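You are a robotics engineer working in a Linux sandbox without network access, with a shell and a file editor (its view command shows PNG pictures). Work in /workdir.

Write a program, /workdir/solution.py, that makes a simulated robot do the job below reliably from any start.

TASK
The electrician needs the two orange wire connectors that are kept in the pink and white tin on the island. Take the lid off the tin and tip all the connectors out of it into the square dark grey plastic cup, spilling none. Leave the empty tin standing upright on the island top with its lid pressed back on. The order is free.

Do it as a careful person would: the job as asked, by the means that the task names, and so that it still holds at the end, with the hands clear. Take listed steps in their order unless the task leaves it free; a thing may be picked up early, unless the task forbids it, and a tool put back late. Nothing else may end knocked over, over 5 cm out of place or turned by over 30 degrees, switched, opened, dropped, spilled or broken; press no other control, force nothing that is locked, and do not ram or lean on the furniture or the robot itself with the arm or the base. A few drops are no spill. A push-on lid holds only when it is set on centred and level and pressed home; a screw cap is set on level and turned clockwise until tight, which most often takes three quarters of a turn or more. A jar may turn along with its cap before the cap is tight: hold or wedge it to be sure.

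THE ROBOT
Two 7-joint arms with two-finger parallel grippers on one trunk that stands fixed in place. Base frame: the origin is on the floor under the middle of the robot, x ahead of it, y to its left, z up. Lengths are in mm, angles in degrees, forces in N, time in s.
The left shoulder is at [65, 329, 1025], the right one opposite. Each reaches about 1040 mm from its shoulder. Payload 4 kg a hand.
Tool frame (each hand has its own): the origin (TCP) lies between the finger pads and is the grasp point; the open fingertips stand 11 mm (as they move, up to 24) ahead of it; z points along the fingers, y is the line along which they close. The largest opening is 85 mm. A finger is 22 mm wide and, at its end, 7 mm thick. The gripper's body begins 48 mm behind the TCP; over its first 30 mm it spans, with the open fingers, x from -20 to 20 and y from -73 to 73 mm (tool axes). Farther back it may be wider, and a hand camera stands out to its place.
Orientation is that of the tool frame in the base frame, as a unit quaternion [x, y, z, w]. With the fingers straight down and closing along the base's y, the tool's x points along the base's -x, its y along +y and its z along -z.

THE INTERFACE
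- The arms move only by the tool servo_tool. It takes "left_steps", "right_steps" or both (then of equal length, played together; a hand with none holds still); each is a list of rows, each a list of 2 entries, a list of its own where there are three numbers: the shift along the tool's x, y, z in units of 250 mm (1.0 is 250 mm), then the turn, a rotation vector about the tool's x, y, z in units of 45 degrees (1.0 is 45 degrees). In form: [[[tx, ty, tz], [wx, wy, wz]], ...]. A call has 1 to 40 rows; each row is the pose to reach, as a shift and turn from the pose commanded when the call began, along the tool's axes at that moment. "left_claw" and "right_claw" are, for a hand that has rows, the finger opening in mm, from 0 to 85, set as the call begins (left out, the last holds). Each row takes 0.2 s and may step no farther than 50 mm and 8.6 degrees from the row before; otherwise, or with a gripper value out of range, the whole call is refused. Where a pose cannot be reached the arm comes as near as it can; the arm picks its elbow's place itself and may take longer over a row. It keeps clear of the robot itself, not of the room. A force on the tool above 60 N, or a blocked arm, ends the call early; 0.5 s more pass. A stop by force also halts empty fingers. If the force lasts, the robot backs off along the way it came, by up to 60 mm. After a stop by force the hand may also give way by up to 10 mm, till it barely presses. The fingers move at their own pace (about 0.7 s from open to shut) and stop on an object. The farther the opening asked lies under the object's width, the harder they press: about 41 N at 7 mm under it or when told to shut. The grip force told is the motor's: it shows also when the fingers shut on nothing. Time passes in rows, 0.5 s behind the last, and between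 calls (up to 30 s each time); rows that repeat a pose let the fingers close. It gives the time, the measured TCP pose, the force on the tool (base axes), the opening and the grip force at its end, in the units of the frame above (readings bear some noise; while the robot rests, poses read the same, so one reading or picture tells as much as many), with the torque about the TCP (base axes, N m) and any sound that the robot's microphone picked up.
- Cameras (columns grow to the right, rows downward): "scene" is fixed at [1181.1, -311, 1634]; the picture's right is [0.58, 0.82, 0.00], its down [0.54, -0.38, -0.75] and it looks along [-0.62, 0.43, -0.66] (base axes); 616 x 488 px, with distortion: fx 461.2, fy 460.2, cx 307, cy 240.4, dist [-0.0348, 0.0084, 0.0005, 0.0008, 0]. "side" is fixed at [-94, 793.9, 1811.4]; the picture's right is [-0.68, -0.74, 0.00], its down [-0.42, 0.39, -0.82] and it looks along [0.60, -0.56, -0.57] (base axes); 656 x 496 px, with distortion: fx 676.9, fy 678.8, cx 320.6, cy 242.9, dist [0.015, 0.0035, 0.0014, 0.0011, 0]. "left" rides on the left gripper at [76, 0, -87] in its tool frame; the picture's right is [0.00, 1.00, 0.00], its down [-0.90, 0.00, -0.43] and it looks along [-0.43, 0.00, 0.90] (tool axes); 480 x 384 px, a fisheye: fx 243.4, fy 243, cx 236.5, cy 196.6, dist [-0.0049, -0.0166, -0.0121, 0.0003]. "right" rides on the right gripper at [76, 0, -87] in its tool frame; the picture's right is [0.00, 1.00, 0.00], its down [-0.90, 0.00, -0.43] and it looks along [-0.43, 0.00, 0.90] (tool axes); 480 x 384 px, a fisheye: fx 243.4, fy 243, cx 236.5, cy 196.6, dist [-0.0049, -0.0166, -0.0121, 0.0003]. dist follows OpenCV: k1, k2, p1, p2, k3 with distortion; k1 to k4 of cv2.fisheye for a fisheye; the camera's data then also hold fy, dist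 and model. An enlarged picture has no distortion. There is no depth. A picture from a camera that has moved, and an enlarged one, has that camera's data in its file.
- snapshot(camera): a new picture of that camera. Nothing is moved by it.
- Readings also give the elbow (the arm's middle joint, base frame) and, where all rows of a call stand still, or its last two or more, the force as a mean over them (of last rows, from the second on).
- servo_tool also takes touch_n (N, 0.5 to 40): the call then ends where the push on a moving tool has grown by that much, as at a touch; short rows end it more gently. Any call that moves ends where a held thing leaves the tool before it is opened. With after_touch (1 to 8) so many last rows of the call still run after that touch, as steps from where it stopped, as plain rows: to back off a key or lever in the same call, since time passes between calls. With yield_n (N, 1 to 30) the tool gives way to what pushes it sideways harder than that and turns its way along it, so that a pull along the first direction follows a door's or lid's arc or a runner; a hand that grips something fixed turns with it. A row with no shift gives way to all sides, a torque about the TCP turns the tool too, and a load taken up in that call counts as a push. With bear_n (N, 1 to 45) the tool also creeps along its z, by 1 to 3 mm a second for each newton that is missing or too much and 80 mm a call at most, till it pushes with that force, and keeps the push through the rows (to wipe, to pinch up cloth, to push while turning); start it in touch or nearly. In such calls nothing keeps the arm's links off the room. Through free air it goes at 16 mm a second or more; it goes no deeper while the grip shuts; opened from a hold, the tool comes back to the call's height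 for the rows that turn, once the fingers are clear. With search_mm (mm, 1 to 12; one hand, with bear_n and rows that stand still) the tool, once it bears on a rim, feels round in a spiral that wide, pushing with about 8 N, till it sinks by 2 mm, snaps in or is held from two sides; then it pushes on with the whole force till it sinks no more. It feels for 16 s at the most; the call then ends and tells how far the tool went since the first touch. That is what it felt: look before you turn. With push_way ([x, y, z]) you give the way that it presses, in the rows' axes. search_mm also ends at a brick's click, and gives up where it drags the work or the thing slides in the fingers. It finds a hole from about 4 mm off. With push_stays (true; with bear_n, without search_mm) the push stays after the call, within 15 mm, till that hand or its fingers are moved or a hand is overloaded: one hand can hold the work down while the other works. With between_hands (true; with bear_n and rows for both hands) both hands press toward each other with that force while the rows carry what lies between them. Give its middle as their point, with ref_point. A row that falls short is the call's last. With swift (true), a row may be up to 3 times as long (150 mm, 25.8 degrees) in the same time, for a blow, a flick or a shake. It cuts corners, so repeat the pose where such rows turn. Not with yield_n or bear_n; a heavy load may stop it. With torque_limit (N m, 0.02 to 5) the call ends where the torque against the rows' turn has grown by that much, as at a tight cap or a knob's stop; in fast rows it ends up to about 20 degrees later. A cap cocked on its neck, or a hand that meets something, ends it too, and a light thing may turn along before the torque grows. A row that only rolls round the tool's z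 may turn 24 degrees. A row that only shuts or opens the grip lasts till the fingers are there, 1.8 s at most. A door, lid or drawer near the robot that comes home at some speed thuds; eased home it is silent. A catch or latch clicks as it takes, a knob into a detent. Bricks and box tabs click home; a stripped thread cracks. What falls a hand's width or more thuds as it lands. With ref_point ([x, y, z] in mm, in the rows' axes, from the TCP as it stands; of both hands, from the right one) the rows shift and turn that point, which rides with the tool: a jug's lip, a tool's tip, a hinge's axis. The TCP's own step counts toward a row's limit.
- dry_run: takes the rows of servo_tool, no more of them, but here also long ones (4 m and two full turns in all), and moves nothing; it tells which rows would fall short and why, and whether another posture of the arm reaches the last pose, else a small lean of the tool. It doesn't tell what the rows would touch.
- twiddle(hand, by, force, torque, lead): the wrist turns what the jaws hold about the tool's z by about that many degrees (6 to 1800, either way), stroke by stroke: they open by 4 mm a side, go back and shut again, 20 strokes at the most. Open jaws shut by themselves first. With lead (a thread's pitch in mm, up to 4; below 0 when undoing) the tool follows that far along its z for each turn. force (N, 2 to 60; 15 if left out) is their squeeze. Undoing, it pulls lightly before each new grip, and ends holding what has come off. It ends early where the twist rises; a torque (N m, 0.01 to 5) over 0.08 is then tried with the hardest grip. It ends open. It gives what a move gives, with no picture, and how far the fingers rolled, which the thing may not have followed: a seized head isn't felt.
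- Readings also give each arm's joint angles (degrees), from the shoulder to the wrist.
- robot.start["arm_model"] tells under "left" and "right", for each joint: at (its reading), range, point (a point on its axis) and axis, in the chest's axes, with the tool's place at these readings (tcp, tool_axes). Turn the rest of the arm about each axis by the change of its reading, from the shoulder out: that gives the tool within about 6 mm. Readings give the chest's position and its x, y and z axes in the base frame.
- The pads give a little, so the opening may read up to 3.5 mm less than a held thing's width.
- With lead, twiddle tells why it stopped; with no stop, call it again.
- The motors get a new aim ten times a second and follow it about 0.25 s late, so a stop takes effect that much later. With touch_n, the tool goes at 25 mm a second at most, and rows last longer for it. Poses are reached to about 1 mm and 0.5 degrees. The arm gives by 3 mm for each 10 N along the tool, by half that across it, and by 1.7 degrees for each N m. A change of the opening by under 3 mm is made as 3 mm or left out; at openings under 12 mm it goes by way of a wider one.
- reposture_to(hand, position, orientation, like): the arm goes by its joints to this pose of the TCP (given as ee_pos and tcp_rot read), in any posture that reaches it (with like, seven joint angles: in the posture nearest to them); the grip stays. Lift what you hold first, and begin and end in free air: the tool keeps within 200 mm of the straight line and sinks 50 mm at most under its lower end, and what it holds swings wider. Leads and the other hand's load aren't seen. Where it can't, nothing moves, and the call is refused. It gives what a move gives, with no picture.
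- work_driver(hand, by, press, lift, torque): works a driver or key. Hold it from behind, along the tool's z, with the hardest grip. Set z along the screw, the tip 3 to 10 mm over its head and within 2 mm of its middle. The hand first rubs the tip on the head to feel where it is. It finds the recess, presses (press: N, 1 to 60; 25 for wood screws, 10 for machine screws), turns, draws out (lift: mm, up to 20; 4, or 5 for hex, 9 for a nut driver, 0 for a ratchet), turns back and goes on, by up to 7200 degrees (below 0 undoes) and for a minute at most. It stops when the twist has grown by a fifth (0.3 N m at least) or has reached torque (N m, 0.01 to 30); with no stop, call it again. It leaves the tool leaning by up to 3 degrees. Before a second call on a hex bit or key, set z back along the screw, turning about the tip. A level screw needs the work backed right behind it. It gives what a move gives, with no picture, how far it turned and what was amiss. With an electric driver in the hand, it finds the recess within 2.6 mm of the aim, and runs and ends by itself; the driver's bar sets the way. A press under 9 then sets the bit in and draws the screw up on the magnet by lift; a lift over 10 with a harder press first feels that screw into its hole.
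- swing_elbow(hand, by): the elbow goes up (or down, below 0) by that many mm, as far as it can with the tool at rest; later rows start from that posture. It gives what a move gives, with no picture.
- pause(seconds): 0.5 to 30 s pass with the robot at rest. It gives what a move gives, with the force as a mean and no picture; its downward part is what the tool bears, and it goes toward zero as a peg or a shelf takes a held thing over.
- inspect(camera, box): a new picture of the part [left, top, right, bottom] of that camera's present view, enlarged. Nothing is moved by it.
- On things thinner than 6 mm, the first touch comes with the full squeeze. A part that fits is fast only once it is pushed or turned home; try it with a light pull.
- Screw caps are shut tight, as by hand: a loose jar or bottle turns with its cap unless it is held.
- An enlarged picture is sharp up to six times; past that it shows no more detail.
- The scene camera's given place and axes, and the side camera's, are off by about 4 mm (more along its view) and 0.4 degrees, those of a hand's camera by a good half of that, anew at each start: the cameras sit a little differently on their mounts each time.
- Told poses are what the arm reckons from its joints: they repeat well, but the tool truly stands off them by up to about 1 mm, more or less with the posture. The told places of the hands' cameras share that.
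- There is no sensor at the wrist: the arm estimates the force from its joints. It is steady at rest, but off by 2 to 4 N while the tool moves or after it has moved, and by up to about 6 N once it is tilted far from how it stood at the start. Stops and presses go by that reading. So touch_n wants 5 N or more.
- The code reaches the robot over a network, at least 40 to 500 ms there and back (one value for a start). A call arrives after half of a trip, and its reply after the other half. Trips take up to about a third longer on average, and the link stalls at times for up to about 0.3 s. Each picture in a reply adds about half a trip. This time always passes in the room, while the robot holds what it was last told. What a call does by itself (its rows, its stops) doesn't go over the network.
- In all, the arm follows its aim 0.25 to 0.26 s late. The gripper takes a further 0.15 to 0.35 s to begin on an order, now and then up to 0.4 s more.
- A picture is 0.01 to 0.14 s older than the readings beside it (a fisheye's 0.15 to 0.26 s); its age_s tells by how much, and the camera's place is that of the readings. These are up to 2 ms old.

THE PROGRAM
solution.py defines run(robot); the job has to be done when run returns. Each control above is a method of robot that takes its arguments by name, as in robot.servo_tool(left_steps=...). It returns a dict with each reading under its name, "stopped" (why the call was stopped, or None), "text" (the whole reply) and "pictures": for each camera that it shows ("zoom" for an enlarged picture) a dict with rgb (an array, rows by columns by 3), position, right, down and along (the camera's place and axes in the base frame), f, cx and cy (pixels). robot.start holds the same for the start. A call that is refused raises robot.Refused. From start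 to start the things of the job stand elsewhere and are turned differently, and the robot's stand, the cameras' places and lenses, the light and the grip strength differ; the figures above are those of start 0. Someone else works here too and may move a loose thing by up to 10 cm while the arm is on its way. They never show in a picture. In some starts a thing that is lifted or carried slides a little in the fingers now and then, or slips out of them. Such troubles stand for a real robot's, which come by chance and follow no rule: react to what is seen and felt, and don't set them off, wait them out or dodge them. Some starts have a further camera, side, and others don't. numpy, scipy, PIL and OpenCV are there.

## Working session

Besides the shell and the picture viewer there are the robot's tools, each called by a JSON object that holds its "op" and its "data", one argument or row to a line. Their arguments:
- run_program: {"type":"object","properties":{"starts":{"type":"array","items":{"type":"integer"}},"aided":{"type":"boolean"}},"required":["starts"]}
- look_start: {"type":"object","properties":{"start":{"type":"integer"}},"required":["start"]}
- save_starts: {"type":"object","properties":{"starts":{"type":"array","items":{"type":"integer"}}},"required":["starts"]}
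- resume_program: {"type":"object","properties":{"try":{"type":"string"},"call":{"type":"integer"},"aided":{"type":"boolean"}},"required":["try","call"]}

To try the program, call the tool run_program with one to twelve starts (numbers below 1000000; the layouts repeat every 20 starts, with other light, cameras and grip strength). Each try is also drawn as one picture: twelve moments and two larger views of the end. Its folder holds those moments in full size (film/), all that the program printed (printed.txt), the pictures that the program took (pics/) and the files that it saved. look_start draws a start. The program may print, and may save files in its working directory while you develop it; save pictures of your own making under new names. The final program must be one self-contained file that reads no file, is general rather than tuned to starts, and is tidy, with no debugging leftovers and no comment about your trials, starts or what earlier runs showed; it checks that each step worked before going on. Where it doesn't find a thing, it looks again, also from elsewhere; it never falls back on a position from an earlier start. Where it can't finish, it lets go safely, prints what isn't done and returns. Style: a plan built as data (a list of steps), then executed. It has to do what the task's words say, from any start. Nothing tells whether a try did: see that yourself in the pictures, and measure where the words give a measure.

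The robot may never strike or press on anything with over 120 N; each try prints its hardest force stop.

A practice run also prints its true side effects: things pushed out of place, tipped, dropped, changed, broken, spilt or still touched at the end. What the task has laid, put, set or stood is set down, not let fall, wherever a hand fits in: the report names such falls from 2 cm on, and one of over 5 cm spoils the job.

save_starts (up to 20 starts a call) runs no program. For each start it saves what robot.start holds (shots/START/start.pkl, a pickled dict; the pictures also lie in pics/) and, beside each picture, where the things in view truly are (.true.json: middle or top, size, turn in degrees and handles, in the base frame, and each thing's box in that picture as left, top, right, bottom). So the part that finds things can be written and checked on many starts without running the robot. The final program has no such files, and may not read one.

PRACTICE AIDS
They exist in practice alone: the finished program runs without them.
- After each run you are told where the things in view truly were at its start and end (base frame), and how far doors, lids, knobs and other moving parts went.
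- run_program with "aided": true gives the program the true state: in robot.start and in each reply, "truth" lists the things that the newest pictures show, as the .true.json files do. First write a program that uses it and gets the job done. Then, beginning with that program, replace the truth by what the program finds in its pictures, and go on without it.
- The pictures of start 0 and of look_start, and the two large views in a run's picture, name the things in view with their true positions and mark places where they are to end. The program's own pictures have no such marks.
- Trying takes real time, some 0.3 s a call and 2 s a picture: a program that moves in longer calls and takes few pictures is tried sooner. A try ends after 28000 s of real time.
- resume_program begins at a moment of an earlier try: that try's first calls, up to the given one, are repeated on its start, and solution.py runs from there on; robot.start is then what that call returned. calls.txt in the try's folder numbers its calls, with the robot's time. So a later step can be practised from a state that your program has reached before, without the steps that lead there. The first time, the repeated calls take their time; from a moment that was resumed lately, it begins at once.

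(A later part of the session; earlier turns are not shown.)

```bash
cd /workdir; cat src/1_geometry.py src/2_outlines.py src/2_scene.py
```

```text
"""Empty the wire connectors from the lidded tin into the square cup and shut the tin again.

One hand (the helper) steadies the tin while the other (the worker) pulls the lid off and lays
it down. The worker then pours, stands the tin back, sets the lid on and presses it home.
Lengths are in mm, angles in degrees (joint vectors in radians), forces in N.
"""
from collections import Counter, namedtuple
from itertools import product

import cv2
import numpy as np
from scipy import ndimage
from scipy.spatial import cKDTree
from scipy.spatial.transform import Rotation

# Sizes of the furniture and of the things of the job.
ISLAND_TOP = 890.0
TIN_WIDTH, TIN_HEIGHT = 74.0, 113.0
LABEL_MIDDLE = 48.0  # above the tin's foot
LID_WIDTH, LID_HEIGHT = 82.0, 18.0
LID_SEAT = 98.0  # from the tin's foot to the lower edge of the shut lid
CUP_WIDTH, CUP_HEIGHT = 110.0, 85.0
CORNER = 14.0  # the least radius of their upright edges

# The hand: its camera's place, and balls (x, y, z, radius) that cover it, in the tool frame.
OPEN = 85.0
SHUT_FINGERTIP = 24.0  # ahead of the tool's origin
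CAMERA_PLACE = np.array([76.0, 0.0, -87.0])
HAND_BALLS = np.array(
    [(0, side * y, z, r) for side in (-1, 1)
     for y, z, r in ((48, 2, 12), (51, -18, 14), (57, -40, 21), (52, -75, 21))]
    + [(0, 0, -72, 26)] + [(0, 0, z, 39) for z in (-115, -155, -195, -235, -275)]
    + [(-42, 0, -93, 18), (-42, 0, -112, 18), (81, 0, -100, 20), (60, -25, -152, 22), (60, 25, -152, 22)],
    float)
LID_BALLS = [(x, y, 2, 14) for x in (-27, 27) for y in (-27, 0, 27)]  # these cover the gripped lid
LINK_RADIUS = 50.0

UP = np.array([0.0, 0.0, 1.0])


class Trouble(Exception):
    """A step did not work."""


# ---------------------------------------------------------------------------- geometry

def heading(azimuth):
    return np.array([np.cos(np.radians(azimuth)), np.sin(np.radians(azimuth)), 0.0])


def azimuth_of(vector):
    return float(np.degrees(np.arctan2(vector[1], vector[0])))


def turning(axis, angle):
    return Rotation.from_rotvec(np.radians(angle) * np.asarray(axis, float)).as_matrix()


def flat_distance(a, b):
    return float(np.hypot(a[0] - b[0], a[1] - b[1]))


def hand_axes(azimuth, dip):
    """Tool axes with the fingers `dip` under the level, closing level, the camera on top."""
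    ahead, c, s = heading(azimuth), np.cos(np.radians(dip)), np.sin(np.radians(dip))
    x, z = s * ahead + c * UP, c * ahead - s * UP
    return np.column_stack([x, np.cross(z, x), z])


class Pose:
    """A place `p` and axes `R`. A thing's pose is that of the middle of its underside."""

    def __init__(self, p, R=None):
        self.p = np.array(p, float)
        self.R = np.eye(3) if R is None else R

    def __matmul__(self, other):
        return Pose(self.p + self.R @ other.p, self.R @ other.R)

    @property
    def inverse(self):
        return Pose(-self.R.T @ self.p, self.R.T)

    @property
    def yaw(self):
        return azimuth_of(self.R[:, 0])

    def carry(self, points):
        return np.asarray(points, float) @ self.R.T + self.p

    def shifted(self, shift):
        return Pose(self.p + shift, self.R)

    def nudged(self, change):
        """Shifted along and turned about its own axes by the six numbers of `change`."""
        return self @ Pose(change[:3], Rotation.from_rotvec(change[3:], degrees=True).as_matrix())

    def raised(self, height):
        return self.shifted(height * UP)

    def spun(self, angle):
        return Pose(self.p, self.R @ turning(UP, angle))

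    def gap_to(self, other):
        """Distance and angle to another pose."""
        turn = Rotation.from_matrix(self.R.T @ other.R)
        return float(np.linalg.norm(other.p - self.p)), float(np.degrees(turn.magnitude()))


def standing(x, y, yaw=0.0, z=ISLAND_TOP):
    return Pose((x, y, z), turning(UP, yaw))


def lying(x, y, mouth):
    """The pose of the tin on its side: the middle of its label at `x`, `y`, its mouth toward that azimuth."""
    return standing(x, y, mouth) @ Pose((-LABEL_MIDDLE, 0, TIN_WIDTH / 2), turning((0, 1, 0), 90))


def subdivide(poses, step, turn):
    """The path through `poses`, without the first, in pieces of at most `step` and `turn`."""
    path = []
    for a, b in zip(poses, poses[1:]):
        distance, angle = a.gap_to(b)
        count = max(1, int(np.ceil(max(distance / step, angle / turn))))
        swing = Rotation.from_matrix(a.R.T @ b.R).as_rotvec()
        path += [Pose(a.p + (b.p - a.p) * s, a.R @ Rotation.from_rotvec(swing * s).as_matrix())
                 for s in np.arange(1, count + 1) / count]
    return path


def simplified(path):
    """`path` without the poses that lie too close to the one before them."""
    kept = [path[0]]
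    for pose, following in zip(path[1:], path[2:]):
        distance, angle = kept[-1].gap_to(following)
        if distance > 38 or angle > 7:
            kept.append(pose)
    return kept[1:] + [path[-1]]


def rounded_square(half, corner, z):
    """Points round a level square with rounded corners, and the outward direction at each."""
    flat, ring = half - corner, []
    for side in (0, 90, 180, 270):
        out, along = heading(side), heading(side + 90)
        ring += [(half * out + s * along, out) for s in np.linspace(-flat, flat, 11)]
        ring += [(flat * (out + along) + corner * heading(side + a), heading(side + a)) for a in (18, 36, 54, 72)]
    points, outward = np.moveaxis(np.array(ring), 1, 0)
    return points + z * UP, outward


# ---------------------------------------------------------------------------- arm model

class ArmModel:
    """Kinematics of one arm, for choosing grips and postures before moving."""

    def __init__(self, start, hand):
        model = start["arm_model"][hand]
        chest = Pose(start["chest position"], np.array(start["chest axes"]).T)
        self.zero = np.radians(model["at"])
        self.low, self.high = np.radians(model["range"]).T
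        self.points = chest.carry(model["point"])
        axes = np.array(model["axis"]) @ chest.R.T
        self.axes = axes / np.linalg.norm(axes, axis=1, keepdims=True)
        self.cross = np.array([np.cross(np.eye(3), axis) for axis in self.axes])
        self.tool = chest @ Pose(model["tcp"], Rotation.from_matrix(np.array(model["tool_axes"]).T).as_matrix())
        self.shoulder = self.points[1]

    def forward(self, q):
        """The tool's pose, and each joint's place and axis."""
        change = (q - self.zero)[:, None, None]
        turns = np.eye(3) + np.sin(change) * self.cross + (1 - np.cos(change)) * (self.cross @ self.cross)
        R, shift = np.eye(3), np.zeros(3)
        points, axes = np.empty((7, 3)), np.empty((7, 3))
        for i in range(7):
            points[i], axes[i] = R @ self.points[i] + shift, R @ self.axes[i]
            R = R @ turns[i]
            shift = points[i] - R @ self.points[i]
        return Pose(shift, R) @ self.tool, points, axes

    def solve(self, pose, q, rounds=15, easing=0):
        """Joints near `q` that reach `pose`, or None. The first `easing` rounds also relax the posture."""
        for k in range(rounds):
            tool, points, axes = self.forward(q)
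            error = np.r_[(pose.p - tool.p) / 300, Rotation.from_matrix(pose.R @ tool.R.T).as_rotvec()]
            if k >= easing and np.abs(error).max() < 2e-3:
                return q
            jacobian = np.vstack([np.cross(axes, tool.p - points).T / 300, axes.T])
            inverse = jacobian.T @ np.linalg.inv(jacobian @ jacobian.T + 2e-3 * np.eye(6))
            change = inverse @ error
            if k < easing:
                relax = -0.15 * ((2 * q - self.low - self.high) / (self.high - self.low)) ** 5
                relax[2] -= 0.5 * q[2]
                change += relax - inverse @ (jacobian @ relax)
            q = np.clip(q + change * min(1.0, 0.4 / np.abs(change).max()), self.low, self.high)
        return None

    def postures(self, pose):
        """The different elbow-up postures that reach `pose`."""
        wrist = pose.carry((0, 0, -310)) - self.shoulder
        if np.linalg.norm(wrist) > 735:
            return []
        facing = np.radians(azimuth_of(wrist)) * np.sign(self.axes[0, 2])
        found = []
        for twist, bend, roll in product((-1.0, 1.0), (-1.0, 1.0), (-1.5, 1.5)):
            q = self.solve(pose, np.array([facing, 0.6, 0.0, 1.4, twist, bend, roll]), 45, 25)
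            if q is not None and abs(q[2]) < 1.3 and all(np.abs(q - other).max() > 0.6 for other in found):
                found.append(q)
        return found

    def follow(self, poses, q):
        """The joints along a path that begins in posture `q`, or None if it is out of reach."""
        track = []
        for pose in poses:
            q = self.solve(pose, q)
            if q is None:
                return None
            track.append(q)
        return np.array(track)

    def lifted(self, q, height):
        """`q` with the arm swung up at the shoulder till the tool is at `height`, or as far as it goes."""
        pitch = np.radians(2) * np.eye(7)[1]
        while self.forward(q)[0].p[2] < height:
            higher = max(q + pitch, q - pitch, key=lambda other: self.forward(other)[0].p[2])
            if self.forward(higher)[0].p[2] < self.forward(q)[0].p[2] + 1:
                break
            q = higher
        return q

    def sweep(self, postures):
        """The tool's poses as the joints go evenly through `postures`, without the first."""
        poses = []
        for a, b in zip(postures, postures[1:]):
            count = int(np.ceil(np.degrees(np.abs(b - a).max()) / 3))
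            poses += [self.forward(q)[0] for q in np.linspace(a, b, count + 1)[1:]]
        return poses

    def strain(self, track):
        """A cost that grows as a track comes near the ends of the joints' ranges."""
        margin = np.degrees(np.minimum(track - self.low, self.high - track)).min(axis=0)
        wanted = np.array([20, 20, 20, 12, 40, 15, 30])
        stretched = max(0.0, 1 - np.degrees(track[:, 3].min()) / 35)
        return float(10 * np.sum(np.maximum(0, 1 - margin / wanted) ** 2) + 10 * stretched ** 2)

    def balls(self, track, load=()):
        """Balls that cover the arm, the hand and its `load` in all postures of a track."""
        hand, covered = np.vstack([HAND_BALLS, *load]), []
        for q in track:
            tool, points, _ = self.forward(q)
            links = np.vstack([np.linspace(points[5], points[3], 6), np.linspace(points[3], points[1], 6)[1:]])
            covered += [np.c_[tool.carry(hand[:, :3]), hand[:, 3]], np.c_[links, np.full(len(links), LINK_RADIUS)]]
        return np.vstack(covered)


def ball_gap(a, b):
    """The smallest gap between two sets of balls."""
    return float((np.linalg.norm(a[:, None, :3] - b[:, :3], axis=2) - a[:, 3:] - b[:, 3]).min())


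# ---------------------------------------------------------------------------- outlines in pictures

def project(camera, points):
    """The pixels of points; NaN for those that the lens does not take in."""
    axes = np.array([camera["right"], camera["down"], camera["along"]])
    x, y, z = np.moveaxis((np.asarray(points, float) - camera["position"]) @ axes.T, -1, 0)
    spread = np.maximum(np.hypot(x, y), 1e-6)
    angle = np.arctan2(spread, z)
    angle = np.where(angle < 1.02, angle, np.nan)
    k = camera.get("dist", np.zeros(5))
    if camera.get("model") == "fisheye":
        radius = angle * np.polyval([k[3], k[2], k[1], k[0], 1], angle ** 2)
    else:
        radius = np.tan(angle) * np.polyval([k[4], k[1], k[0], 1], np.tan(angle) ** 2)
    return np.stack([camera["cx"] + camera["f"] * radius * x / spread,
                     camera["cy"] + camera.get("fy", camera["f"]) * radius * y / spread], axis=-1)


def sample(image, camera, points):
    """The values of `image`, made from the picture of `camera`, at points; NaN out of view."""
    pixels = np.nan_to_num(project(camera, points), nan=-9).astype(np.float32)
    values = cv2.remap(np.float32(image), pixels.reshape(-1, pixels.shape[-2], 2), None, cv2.INTER_LINEAR,
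                       borderMode=cv2.BORDER_CONSTANT, borderValue=(np.nan,) * 3)
    return values.reshape(pixels.shape[:-1] + image.shape[2:])


def pinkness(picture):
    """How pink each pixel is. Narrow highlights take the value of what lies on both their sides."""
    rgb = picture["rgb"].astype(np.float32)
    pink = rgb @ np.array([1, -2, 1], np.float32) / 60
    size = 2 * int(picture["f"] / 40) + 1
    lack = cv2.morphologyEx(pink, cv2.MORPH_BLACKHAT, np.ones((size, size)))
    return np.minimum(1.2, pink + lack * np.clip((rgb[..., 0] - 150) / 50, 0, 1))


def pink_hulls(picture):
    """1 within the hull of each pink patch, so that the white panels count as part of the label."""
    hulls = np.zeros(picture["rgb"].shape[:2], np.float32)
    for patch in cv2.findContours(np.uint8(pinkness(picture) > 0.3), cv2.RETR_EXTERNAL, cv2.CHAIN_APPROX_SIMPLE)[0]:
        cv2.fillConvexPoly(hulls, cv2.convexHull(patch), 1.0)
    return hulls


def darkness(picture):
    return -picture["rgb"].astype(np.float32).mean(axis=2) / 80


class Shape:
    """A square thing. `rings` (half width, corner radius, height) can make up its outline.

    `cue` turns a picture into values that fall by about 1 across the outline, going outward.
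    The thing counts as seen where the share `least` of its outline is found.
    """

    def __init__(self, name, width, height, cue, least, rings, aspect=1.0):
        self.name, self.width, self.height, self.cue, self.least = name, width, height, cue, least
        self.rings = np.array([rounded_square(*ring)[0] for ring in rings]) * (1, aspect, 1)
        self.outward = rounded_square(*rings[0])[1]

    def distances(self, pose, points):
        """How far points are from the thing, as it stands at `pose`."""
        local = pose.inverse.carry(points)
        beside = np.linalg.norm(np.maximum(np.abs(local[:, :2]) - self.width / 2 + CORNER, 0), axis=1) - CORNER
        return np.hypot(np.maximum(beside, 0), np.maximum(local[:, 2] - self.height, 0))

    def outline(self, pose, camera):
        """The points, in the thing's frame, that `camera` sees on its outline."""
        rays = self.rings - pose.inverse.carry(camera["position"])
        slope = np.sum(rays * self.outward, axis=2) / np.abs(rays[..., 2])
        return self.rings[slope.argmax(axis=0), np.arange(len(self.outward))]


LID_RINGS = [(37.0, 14.5, 17.5), (37.9, 15.2, 16.3), (39.3, 17.0, 2.3)]
LID = Shape("lid", LID_WIDTH, LID_HEIGHT, pinkness, 0.7, LID_RINGS)
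SHUT_TIN = Shape("shut tin", LID_WIDTH, LID_SEAT + LID_HEIGHT, pinkness, 0.75,
                 [(half, corner, LID_SEAT + z) for half, corner, z in LID_RINGS])
OPEN_TIN = Shape("open tin", TIN_WIDTH, TIN_HEIGHT, darkness, 0.68, [(35.6, 14.4, 112.5)])
FALLEN_TIN = Shape("fallen tin", TIN_HEIGHT, TIN_WIDTH, pink_hulls, 0.5, [(44.0, 2.0, 68.0)], 0.8)
CUP = Shape("cup", CUP_WIDTH, CUP_HEIGHT, darkness, 0.55, [(55.1, 15.0, CUP_HEIGHT), (42.0, 12.0, 2.0)], 0.956)

Sighting = namedtuple("Sighting", "shape pose quality")
STANDING = np.array([50.0, 50.0, 3.0, 0.1, 0.1, 50.0])  # how far a fit may stray, along and about each axis
GRIPPED = np.array([50.0, 2.0, 50.0, 0.4, 3.0, 0.5])


def grid(*axes):
    return np.stack(np.meshgrid(*axes, indexing="ij"), axis=-1).astype(float)


def steps(reach, step):
    return np.arange(-(reach // step), reach // step + 1) * step


def falling_edges(profiles, offsets):
    """Where along `offsets` each profile falls most steeply, and by how much it falls there."""
    falls = -ndimage.gaussian_filter1d(np.nan_to_num(np.diff(profiles, axis=-1)), 1.5, axis=-1)
    near = np.abs(np.arange(falls.shape[-1]) - falls.argmax(axis=-1)[..., None]) <= 4
    falls = np.maximum(falls, 0) * near
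    middles = (offsets[1:] + offsets[:-1]) / 2
    return falls ** 2 @ middles / (np.sum(falls ** 2, axis=-1) + 1e-9), falls.sum(axis=-1)


def fit_outline(picture, image, shape, start, leeway):
    """Move `shape` from `start` till its outline lies on the edges of the cue `image`.

    The quality of the sighting is the share of the outline that finds its edge.
    """
    change = np.zeros(6)
    pixel = np.linalg.norm(start.carry(shape.height * UP) - picture["position"]) / picture["f"]
    for window in (5.0, 4.0, 2.5, 1.5, 1.5):
        pose = start.nudged(change)
        points, outward = shape.outline(pose, picture), shape.outward
        offsets = steps(window + 2 * pixel, pixel / 2)
        found, strength = falling_edges(
            sample(image, picture, pose.carry(points[:, None] + offsets[:, None] * outward[:, None])), offsets)
        # Each edge point gives a plane through the camera, in which the outline's point should lie.
        eye = pose.inverse.carry(picture["position"])
        normals = np.cross(np.cross(UP, outward), points + found[:, None] * outward - eye)
        normals /= np.sum(normals * outward, axis=1, keepdims=True)
        jacobian = np.c_[normals, np.radians(np.cross(points, normals))]
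        weights, step = np.clip(strength / 0.4, 0, 1) ** 2, np.zeros(6)
        for scale in np.geomspace(window, 0.2 * window + 0.3 * pixel, 4):
            trust = weights / (1 + ((found - jacobian @ step) / scale) ** 2) ** 2
            step = np.linalg.solve(jacobian.T * trust @ jacobian + np.diag(leeway ** -2),
                                   jacobian.T * trust @ found - change * leeway ** -2)
        change = change + step
    on_edge = (np.abs(found - jacobian @ step) < 0.6 + 0.7 * pixel) & (strength > 0.2)
    return Sighting(shape, start.nudged(change), float(on_edge.mean()))


def seek(picture, shape, poses, shifts, leeway):
    """The likeliest sightings of `shape` among `poses`, each moved by each of the grid of `shifts`."""
    image = shape.cue(picture)
    band = 0.75 * np.linalg.norm(shifts[1, 0] - shifts[0, 0])
    scores = []
    for pose in poses:
        points = shape.outline(pose, picture)[::2]
        inside, outside = (sample(image, picture, shifts[:, :, None] + pose.carry(points + by * shape.outward[::2]))
                           for by in (-band, band))
        scores.append(np.nan_to_num(np.clip(inside - outside, -0.3, 0.7)).mean(axis=2))
    scores = np.array(scores)
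    peaks = np.argwhere(scores == ndimage.maximum_filter(scores, 5))
    peaks = peaks[np.argsort(-scores[tuple(peaks.T)])[:4]]
    return [fit_outline(picture, image, shape, poses[k].shifted(shifts[i, j]), leeway) for k, i, j in peaks]


def seek_standing(picture, shape, guess, reach):
    step = np.clip(reach / 25, 3, 8)
    shifts = grid(steps(reach, step), steps(reach, step), [0])[:, :, 0]
    sightings = seek(picture, shape, [guess.spun(angle) for angle in np.arange(-90, 90, 7.5)], shifts, STANDING)
    return max(sightings, key=lambda sighting: sighting.quality)


def seek_gripped(picture, shape, guess):
    """A gripped thing can only slide and swing between the pads, which face its y axis."""
    shifts = grid(steps(14, 2.0), [0], steps(min(50, 0.6 * shape.height), 2.0))[:, 0] @ guess.R.T
    middle = Pose(shape.height / 2 * UP)
    poses = [guess @ middle.nudged(np.array([0, 0, 0, 0, swing, 0])) @ middle.inverse for swing in steps(12, 4.0)]
    sightings = seek(picture, shape, poses, shifts, GRIPPED)
    sightings.append(fit_outline(picture, shape.cue(picture), shape, guess, GRIPPED))
    return max(sightings, key=lambda sighting: sighting.quality - sum(guess.gap_to(sighting.pose)) / 120)


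def pad_offset(pictures, tool):
    """How far off the middle, along the tool's y, the camera sees the open pads.

    The brightest of several pictures shows them against a light ground. `tool` goes with the last.
    """
    image = np.min([darkness(picture) for picture in pictures], axis=0)
    offsets, signs = steps(7, 0.25), np.array([1, -1])
    pads = [grid([-11], sign * (OPEN / 2 + 1 - offsets), np.arange(-12, 5))[0].swapaxes(0, 1) for sign in signs]
    inward, strength = falling_edges(sample(image, pictures[-1], tool.carry(pads)).mean(axis=1), offsets)
    clear = strength > 0.8
    return float(np.mean((-signs * inward)[clear])) if clear.any() else 0.0


# ---------------------------------------------------------------------------- the island as a whole

def pink_places(pictures):
    """Where the shut tin may stand, the likeliest first: lid-sized pink patches at the lid's height."""
    cell = 6.0
    places = grid(np.arange(200, 1150, cell), np.arange(-900, 900, cell), [ISLAND_TOP + SHUT_TIN.height])[:, :, 0]
    score = np.zeros(places.shape[:2])
    for picture in pictures:
        red, green, _ = np.moveaxis(picture["rgb"].astype(np.float32), -1, 0)
        pink = np.clip(3 * pinkness(picture) - 0.7, 0, 1) * (green > 0.3 * red)
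        patch = np.nan_to_num(sample(pink.astype(np.float32), picture, places))
        score += np.maximum(0, ndimage.uniform_filter(patch, 11) - 0.7 * ndimage.uniform_filter(patch, 27))
    peaks = np.argwhere((score == ndimage.maximum_filter(score, 21)) & (score > 0.2))
    return [standing(*places[i, j, :2]) for i, j in peaks[np.argsort(-score[tuple(peaks.T)])[:3]]]


def island_grid(middle, reach, cell):
    return grid(middle[0] + steps(reach, cell), middle[1] + steps(reach, cell), [ISLAND_TOP])[:, :, 0]


def without_hand(pictures):
    """The pictures' colours, NaN where they show the hand itself, which is dark in them all."""
    dark = np.max([picture["rgb"].mean(axis=2) for picture in pictures], axis=0) < 60
    hand = ndimage.binary_dilation(ndimage.binary_fill_holes(dark), iterations=5)
    return [dict(picture, rgb=np.where(hand[..., None], np.float32("nan"), picture["rgb"])) for picture in pictures]


def without_strays(points, radius, neighbours):
    return points[cKDTree(points).query_ball_point(points, radius, return_length=True) >= neighbours]


def raised_points(pictures):
    """Points on the edges of what stands on the island, from pictures taken close together.

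    Each bit of the first picture gets the height at which the other pictures agree with it best.
    """
    eye = pictures[0]["position"]
    ground = island_grid(eye, 560, 2.8)

    def detail(picture, height):
        level = ground + (eye - ground) * height / (eye[2] - ISLAND_TOP)
        view = np.sqrt(sample(picture["rgb"], picture, level))
        return view - cv2.GaussianBlur(view, (7, 7), 2.5)

    def summed(values):
        return cv2.sepFilter2D(np.abs(values).sum(axis=2), -1, np.ones(5) / 5, np.ones(5) / 5)

    first = detail(pictures[0], 0)
    heights = np.r_[-300, -150, -80, -40, -20, np.arange(-7, Room.TALLEST, 7.0)]
    mismatch = np.array([np.max([summed(first - detail(other, height)) for other in pictures[1:]], axis=0)
                         for height in heights])
    mismatch = np.nan_to_num(mismatch / (summed(first) + 0.15), nan=9)
    best, least = heights[mismatch.argmin(axis=0)], mismatch.min(axis=0)
    rival = np.where(np.abs(heights[:, None, None] - best) > 30, mismatch, 9).min(axis=0)
    in_all_views = mismatch[heights == 0][0] < 9
    found = (best > 12) & (summed(first) > 0.5) & (least < 0.55) & (rival > 1.5 * least) & in_all_views
    return without_strays((ground + (eye - ground) * best[..., None] / (eye[2] - ISLAND_TOP))[found], 10.0, 20)


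def bare_places(pictures, middle):
    """Places with room for the lid: well inside the even, light surface that surrounds `middle`."""
    cell = 4.0
    ground = island_grid(middle, 440, cell)
    near = np.linalg.norm(ground[..., :2] - middle[:2], axis=2) < 170
    clearance = np.zeros(ground.shape[:2])
    for picture in pictures:
        view = np.log(cv2.GaussianBlur(sample(picture["rgb"], picture, ground), (7, 7), 1.2) + 8)
        slope = np.hypot(*np.gradient(view, axis=(0, 1))).max(axis=2)
        even = np.nan_to_num(slope, nan=1) < 0.035
        if np.sum(even & near) > 500:
            shade = view - np.median(view[even & near], axis=0)
            patches, _ = ndimage.label(even & (shade.min(axis=2) > -0.35) & (np.ptp(shade, axis=2) < 0.25))
            surface = patches == np.bincount(patches[near], minlength=2)[1:].argmax() + 1
            clearance = np.maximum(clearance, cell * ndimage.distance_transform_edt(np.pad(surface, 1))[1:-1, 1:-1])
    return ground[::6, ::6][clearance[::6, ::6] > 0.75 * LID_WIDTH]


def fallen_pose(picture, label):
    """The pose of the tin that lies with its `label` there. The pink is paler toward the mouth."""
    top = grid(steps(44, 1.0), steps(30, 1.0), [TIN_WIDTH])[:, :, 0]
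    pink = sample(pinkness(picture), picture, label.carry(top)) > 0.8
    red, _, blue = sample(picture["rgb"], picture, label.carry(top))[pink].T
    return lying(*label.p[:2], label.yaw + (0 if np.cov(top[pink, 0], blue / red)[0, 1] > 0 else 180))


def orange_share(picture, shape, pose):
    """The share of the mouth of an open thing through which something orange is seen."""
    across = steps(0.4 * shape.width, 1.0)
    mouth = pose.carry(grid(across, across, [shape.height])[:, :, 0])
    red, green, blue = np.moveaxis(np.nan_to_num(sample(picture["rgb"], picture, mouth)), -1, 0)
    return float(np.mean((red > 1.5 * green + 8) & (green > blue - 3)))
```

```bash
cd /workdir; cat src/3_rig.py src/4_room.py
```

```text
# ---------------------------------------------------------------------------- moving the robot

class Rig:
    """The robot's controls in terms of poses in the base frame."""

    def __init__(self, robot):
        self.robot = robot
        self.readings = robot.start
        self.arms = {hand: ArmModel(robot.start, hand) for hand in ("left", "right")}
        self.sounds = []

    def call(self, control, **arguments):
        try:
            reply = getattr(self.robot, control)(**arguments)
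        except self.robot.Refused as refusal:
            raise Trouble(f"{control} was refused: {refusal}") from None
        if "left_ee_pos" in reply:
            self.readings = reply
        self.sounds += [sound.strip() for sound in str(reply.get("heard") or "").split(",") if sound.strip()]
        return reply

    def pose(self, hand):
        return Pose(self.readings[f"{hand}_ee_pos"], Rotation.from_quat(self.readings[f"{hand}_tcp_rot"]).as_matrix())

    def joints(self, hand):
        return np.radians(self.readings[f"{hand}_joint angles"])

    def balls(self, hand):
        return self.arms[hand].balls([self.joints(hand)])

    def opening(self, hand):
        return self.readings[f"{hand}_gripper_width"]

    def holds(self, hand, width):
        return self.readings[f"{hand}_finger_force"] > 8 and abs(self.opening(hand) - width + 0.5) < 2.5

    def last_heard(self, *sounds):
        return next((sound for sound in reversed(self.sounds) if sound in sounds), None)

    def moment(self, hand):
        return np.array(self.readings[f"{hand}_moment"])

    def rows(self, hand, path):
        back = self.pose(hand).inverse
        steps = [back @ pose for pose in path]
        return [[(step.p / 250).tolist(), (Rotation.from_matrix(step.R).as_rotvec(degrees=True) / 45).tolist()]
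                for step in steps]

    def glide(self, hand, poses, step=40.0, turn=7.5, **options):
        """Move through `poses`; returns why the hand was stopped, or None."""
        poses, tries = list(poses), 2
        while poses:
            here = self.pose(hand)
            path = subdivide([here] + poses, step, turn)
            count = 1
            while count < min(39, len(path)) and here.gap_to(path[count])[1] < 160:
                count += 1
            rows = self.rows(hand, path[:count] + [path[count - 1]])
            stopped = self.call("servo_tool", **{f"{hand}_steps": rows}, **options)["stopped"]
            if stopped:
                return stopped
            distance, angle = self.pose(hand).gap_to(path[count - 1])
            poses = path[count:]
            if distance > 30 or angle > 8 or (distance > 5 or angle > 3) and not tries:
                return f"the {hand} hand fell short by {distance:.0f} mm and {angle:.0f} degrees"
            if distance > 5 or angle > 3:
                poses, tries = path[count - 1:], tries - 1
        return None

    def move(self, hand, poses, **options):
        stopped = self.glide(hand, poses, **options)
        if stopped:
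            raise Trouble(stopped)

    def feel(self, hand, pose, force=6.0, step=3.0):
        """Creep toward `pose`; tells whether something was touched on the way."""
        stopped = self.glide(hand, [pose], step=step, touch_n=force)
        if stopped and "force" not in stopped:
            raise Trouble(stopped)
        return bool(stopped)

    def stay(self, hand, rows, **options):
        return self.call("servo_tool", **{f"{hand}_steps": [[[0, 0, 0], [0, 0, 0]]] * rows}, **options)

    def jaws(self, hand, opening):
        self.stay(hand, 5, **{f"{hand}_claw": opening})

    def lift_elbow(self, hand):
        """The elbow drifts sideways as the hand moves; this puts it back on top."""
        if abs(self.joints(hand)[2]) > 0.25:
            self.call("swing_elbow", hand=hand, by=250)

    def reposture(self, hand, q):
        pose = self.arms[hand].forward(q)[0]
        stopped = self.call("reposture_to", hand=hand, position=pose.p.tolist(), like=np.degrees(q).tolist(),
                            orientation=Rotation.from_matrix(pose.R).as_quat().tolist())["stopped"]
        if stopped:
            raise Trouble(stopped)


class Eyes:
    """Measurements with one camera, most often a hand's."""

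    def __init__(self, rig, hand):
        self.rig, self.hand = rig, hand
        self.offset = 0.0  # of the camera on its mount, along the line on which the fingers close

    def corrected(self, picture):
        return dict(picture, position=picture["position"] - self.offset * picture["right"])

    def picture(self):
        return self.corrected(self.rig.call("snapshot", camera=self.hand)["pictures"][self.hand])

    def close_up(self, picture, points):
        """A new, enlarged picture of the part of `picture` that shows `points`."""
        pixels = project(picture, points)
        size = np.array(picture["rgb"].shape[1::-1])
        low = np.clip(np.nanmin(pixels, axis=0) - 12, 0, size - 40)
        high = np.clip(np.nanmax(pixels, axis=0) + 12, low + 40, size)
        box = [int(value) for value in (*low, *high)]
        return self.corrected(self.rig.call("inspect", camera=self.hand, box=box)["pictures"]["zoom"])

    def locate(self, shapes, guess, reach, least=None):
        """A sighting of the first of `shapes` that is found standing within `reach` of `guess`, or None."""
        picture = self.picture()
        for shape in shapes:
            sighting = seek_standing(picture, shape, guess, reach)
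            if shape.cue is pinkness and sighting.quality > 0.4:
                zoom = self.close_up(picture, sighting.pose.carry(shape.rings.reshape(-1, 3)))
                sighting = fit_outline(zoom, shape.cue(zoom), shape, sighting.pose, STANDING)
            if sighting.quality >= (least or shape.least):
                return sighting
        return None

    def in_hand(self, shape, grip):
        """The pose of a gripped thing in the tool frame, if it is found near `grip`."""
        tool = self.rig.pose(self.hand)
        sighting = seek_gripped(self.picture(), shape, tool @ grip)
        return tool.inverse @ sighting.pose if sighting.quality >= 0.55 else None


# ---------------------------------------------------------------------------- keeping clear

class Room:
    """The island top and what stands on it, apart from the things of the job."""

    CELL, REACH, TALLEST = 6.0, 520.0, 260.0

    def __init__(self, middle, points=()):
        """`points` lie on the edges of things; each stands for a stump, somewhat taller for safety."""
        self.corner = np.array([middle[0] - self.REACH, middle[1] - self.REACH, ISLAND_TOP])
        side, layers = int(2 * self.REACH / self.CELL), int(self.TALLEST / self.CELL)
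        heights = np.zeros((side, side))
        for x, y, z in np.reshape(points, (-1, 3)) - self.corner:
            i, j = int(round(x / self.CELL)), int(round(y / self.CELL))
            if 0 <= i < side and 0 <= j < side:
                heights[i, j] = max(heights[i, j], 1.15 * z)
        tips = heights.copy()
        for radius in (1, 2, 3):
            disc = cv2.getStructuringElement(cv2.MORPH_ELLIPSE, (2 * radius + 1, 2 * radius + 1))
            heights = np.maximum(heights, cv2.dilate(tips, disc) - 15 * (radius - 1))
        free = np.arange(layers) * self.CELL >= heights[..., None]
        free[0, 0, 0] = False
        self.field = ndimage.distance_transform_edt(free) * self.CELL

    def gap(self, balls, things=(), floor=ISLAND_TOP):
        """The smallest gap between `balls` and the room, the `floor` or `things`, each a pose and a shape."""
        centres, radii = balls[:, :3], balls[:, 3]
        cells = (centres - self.corner) / self.CELL
        above = np.maximum(0, cells[:, 2] - self.field.shape[2] + 1) * self.CELL
        distances = ndimage.map_coordinates(self.field, cells.T, order=1, mode="nearest") + above
        distances = np.minimum(distances, centres[:, 2] - floor)
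        for pose, shape in things:
            distances = np.minimum(distances, shape.distances(pose, centres))
        return float((distances - radii).min())


def crowding(gap, wanted=35.0):
    """A cost that grows as a gap shrinks. The shapes are drawn large, so a slight overlap is not ruled out."""
    return 20 * max(0.0, 1 - gap / wanted) ** 2 + 3 * max(0.0, -gap) if gap > -15 else np.inf


def cost_of(option):
    return option[0]


def cheapest(options, lack):
    """What follows the cost in the best of `options`. If none can be done, `lack` is the trouble."""
    cost, *choice = min(options, key=cost_of, default=[np.inf])
    if np.isinf(cost):
        raise Trouble(lack)
    return choice


def tin_balls(poses):
    corners = np.array([(x, y, z) for x in (-17, 17) for y in (-17, 17) for z in (20, 56, 93)], float)
    centres = np.vstack([pose.carry(corners) for pose in poses])
    return np.c_[centres, np.full(len(centres), 27.0)]


# ---------------------------------------------------------------------------- grips and the pour

HIGH = ISLAND_TOP + 310  # height of the tool for changing an arm's posture
SURVEY_HEIGHT, LOOK_HEIGHT = 440.0, 320.0  # of the camera above the island
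HOLD_DIP = 15.0
POUR_TILT = 140.0
SIGHT_HEIGHT = 248.0  # of the camera above the island, for measuring the tin past the held lid
LID_GRIP_HEIGHT = 11.0  # of the tool above the lid's lower edge


def side_grip(tin, azimuth, dip):
    """The tool's pose round the tin's waist, with the palm clear of the wall and the wrist of the island."""
    steeper = abs(dip) - HOLD_DIP
    set_back, height = 5 + 0.4 * steeper, 56 - 1.5 * min(0.0, steeper)
    return Pose(tin.p + height * UP - set_back * heading(azimuth), hand_axes(azimuth, dip))


def lid_grip(lid, azimuth):
    return Pose(lid.p + LID_GRIP_HEIGHT * UP, hand_axes(azimuth, 90))


def nearest_face(thing, azimuth):
    """The azimuth square to one of a square thing's sides that lies nearest to `azimuth`."""
    return azimuth + (thing.yaw - azimuth + 45) % 90 - 45


def quarter_turns(thing):
    return [thing.spun(angle) for angle in (0, 90, 180, 270)]


def upright(sighting, azimuth=0.0):
    """The pose on the island of a sighted thing, its x along the side nearest to `azimuth`."""
    return standing(*sighting.pose.p[:2], nearest_face(sighting.pose, azimuth))


def eye_over(point, azimuth, dip=90.0):
    """The tool's pose that puts its camera at `point`."""
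    axes = hand_axes(azimuth, dip)
    return Pose(point - axes @ CAMERA_PLACE, axes)


def pouring_tin(cup, grip, azimuth, side, tilt):
    """The tin's pose when tipped by `tilt` over a corner of its mouth, that corner over the cup.

    `grip` is the tool's pose in the tin's frame, whose x points away from the hand. The hand
    keeps pointing along `azimuth`; `side` (1 or -1) picks the corner on its left or right.
    """
    outward = heading(45 * side)
    R = turning(np.cross(UP, outward), tilt)
    spin = turning(UP, azimuth - azimuth_of(R @ grip.R[:, 2]))
    spout = 48 * outward + TIN_HEIGHT * UP
    clearance = np.interp(tilt, [0, 60, 100], [45, 32, 22]) + max(0.0, TIN_HEIGHT * np.cos(np.radians(tilt)))
    target = cup.p + (CUP_HEIGHT + clearance) * UP - 15 * spin @ outward
    return Pose(target - spin @ R @ spout, spin @ R)
```

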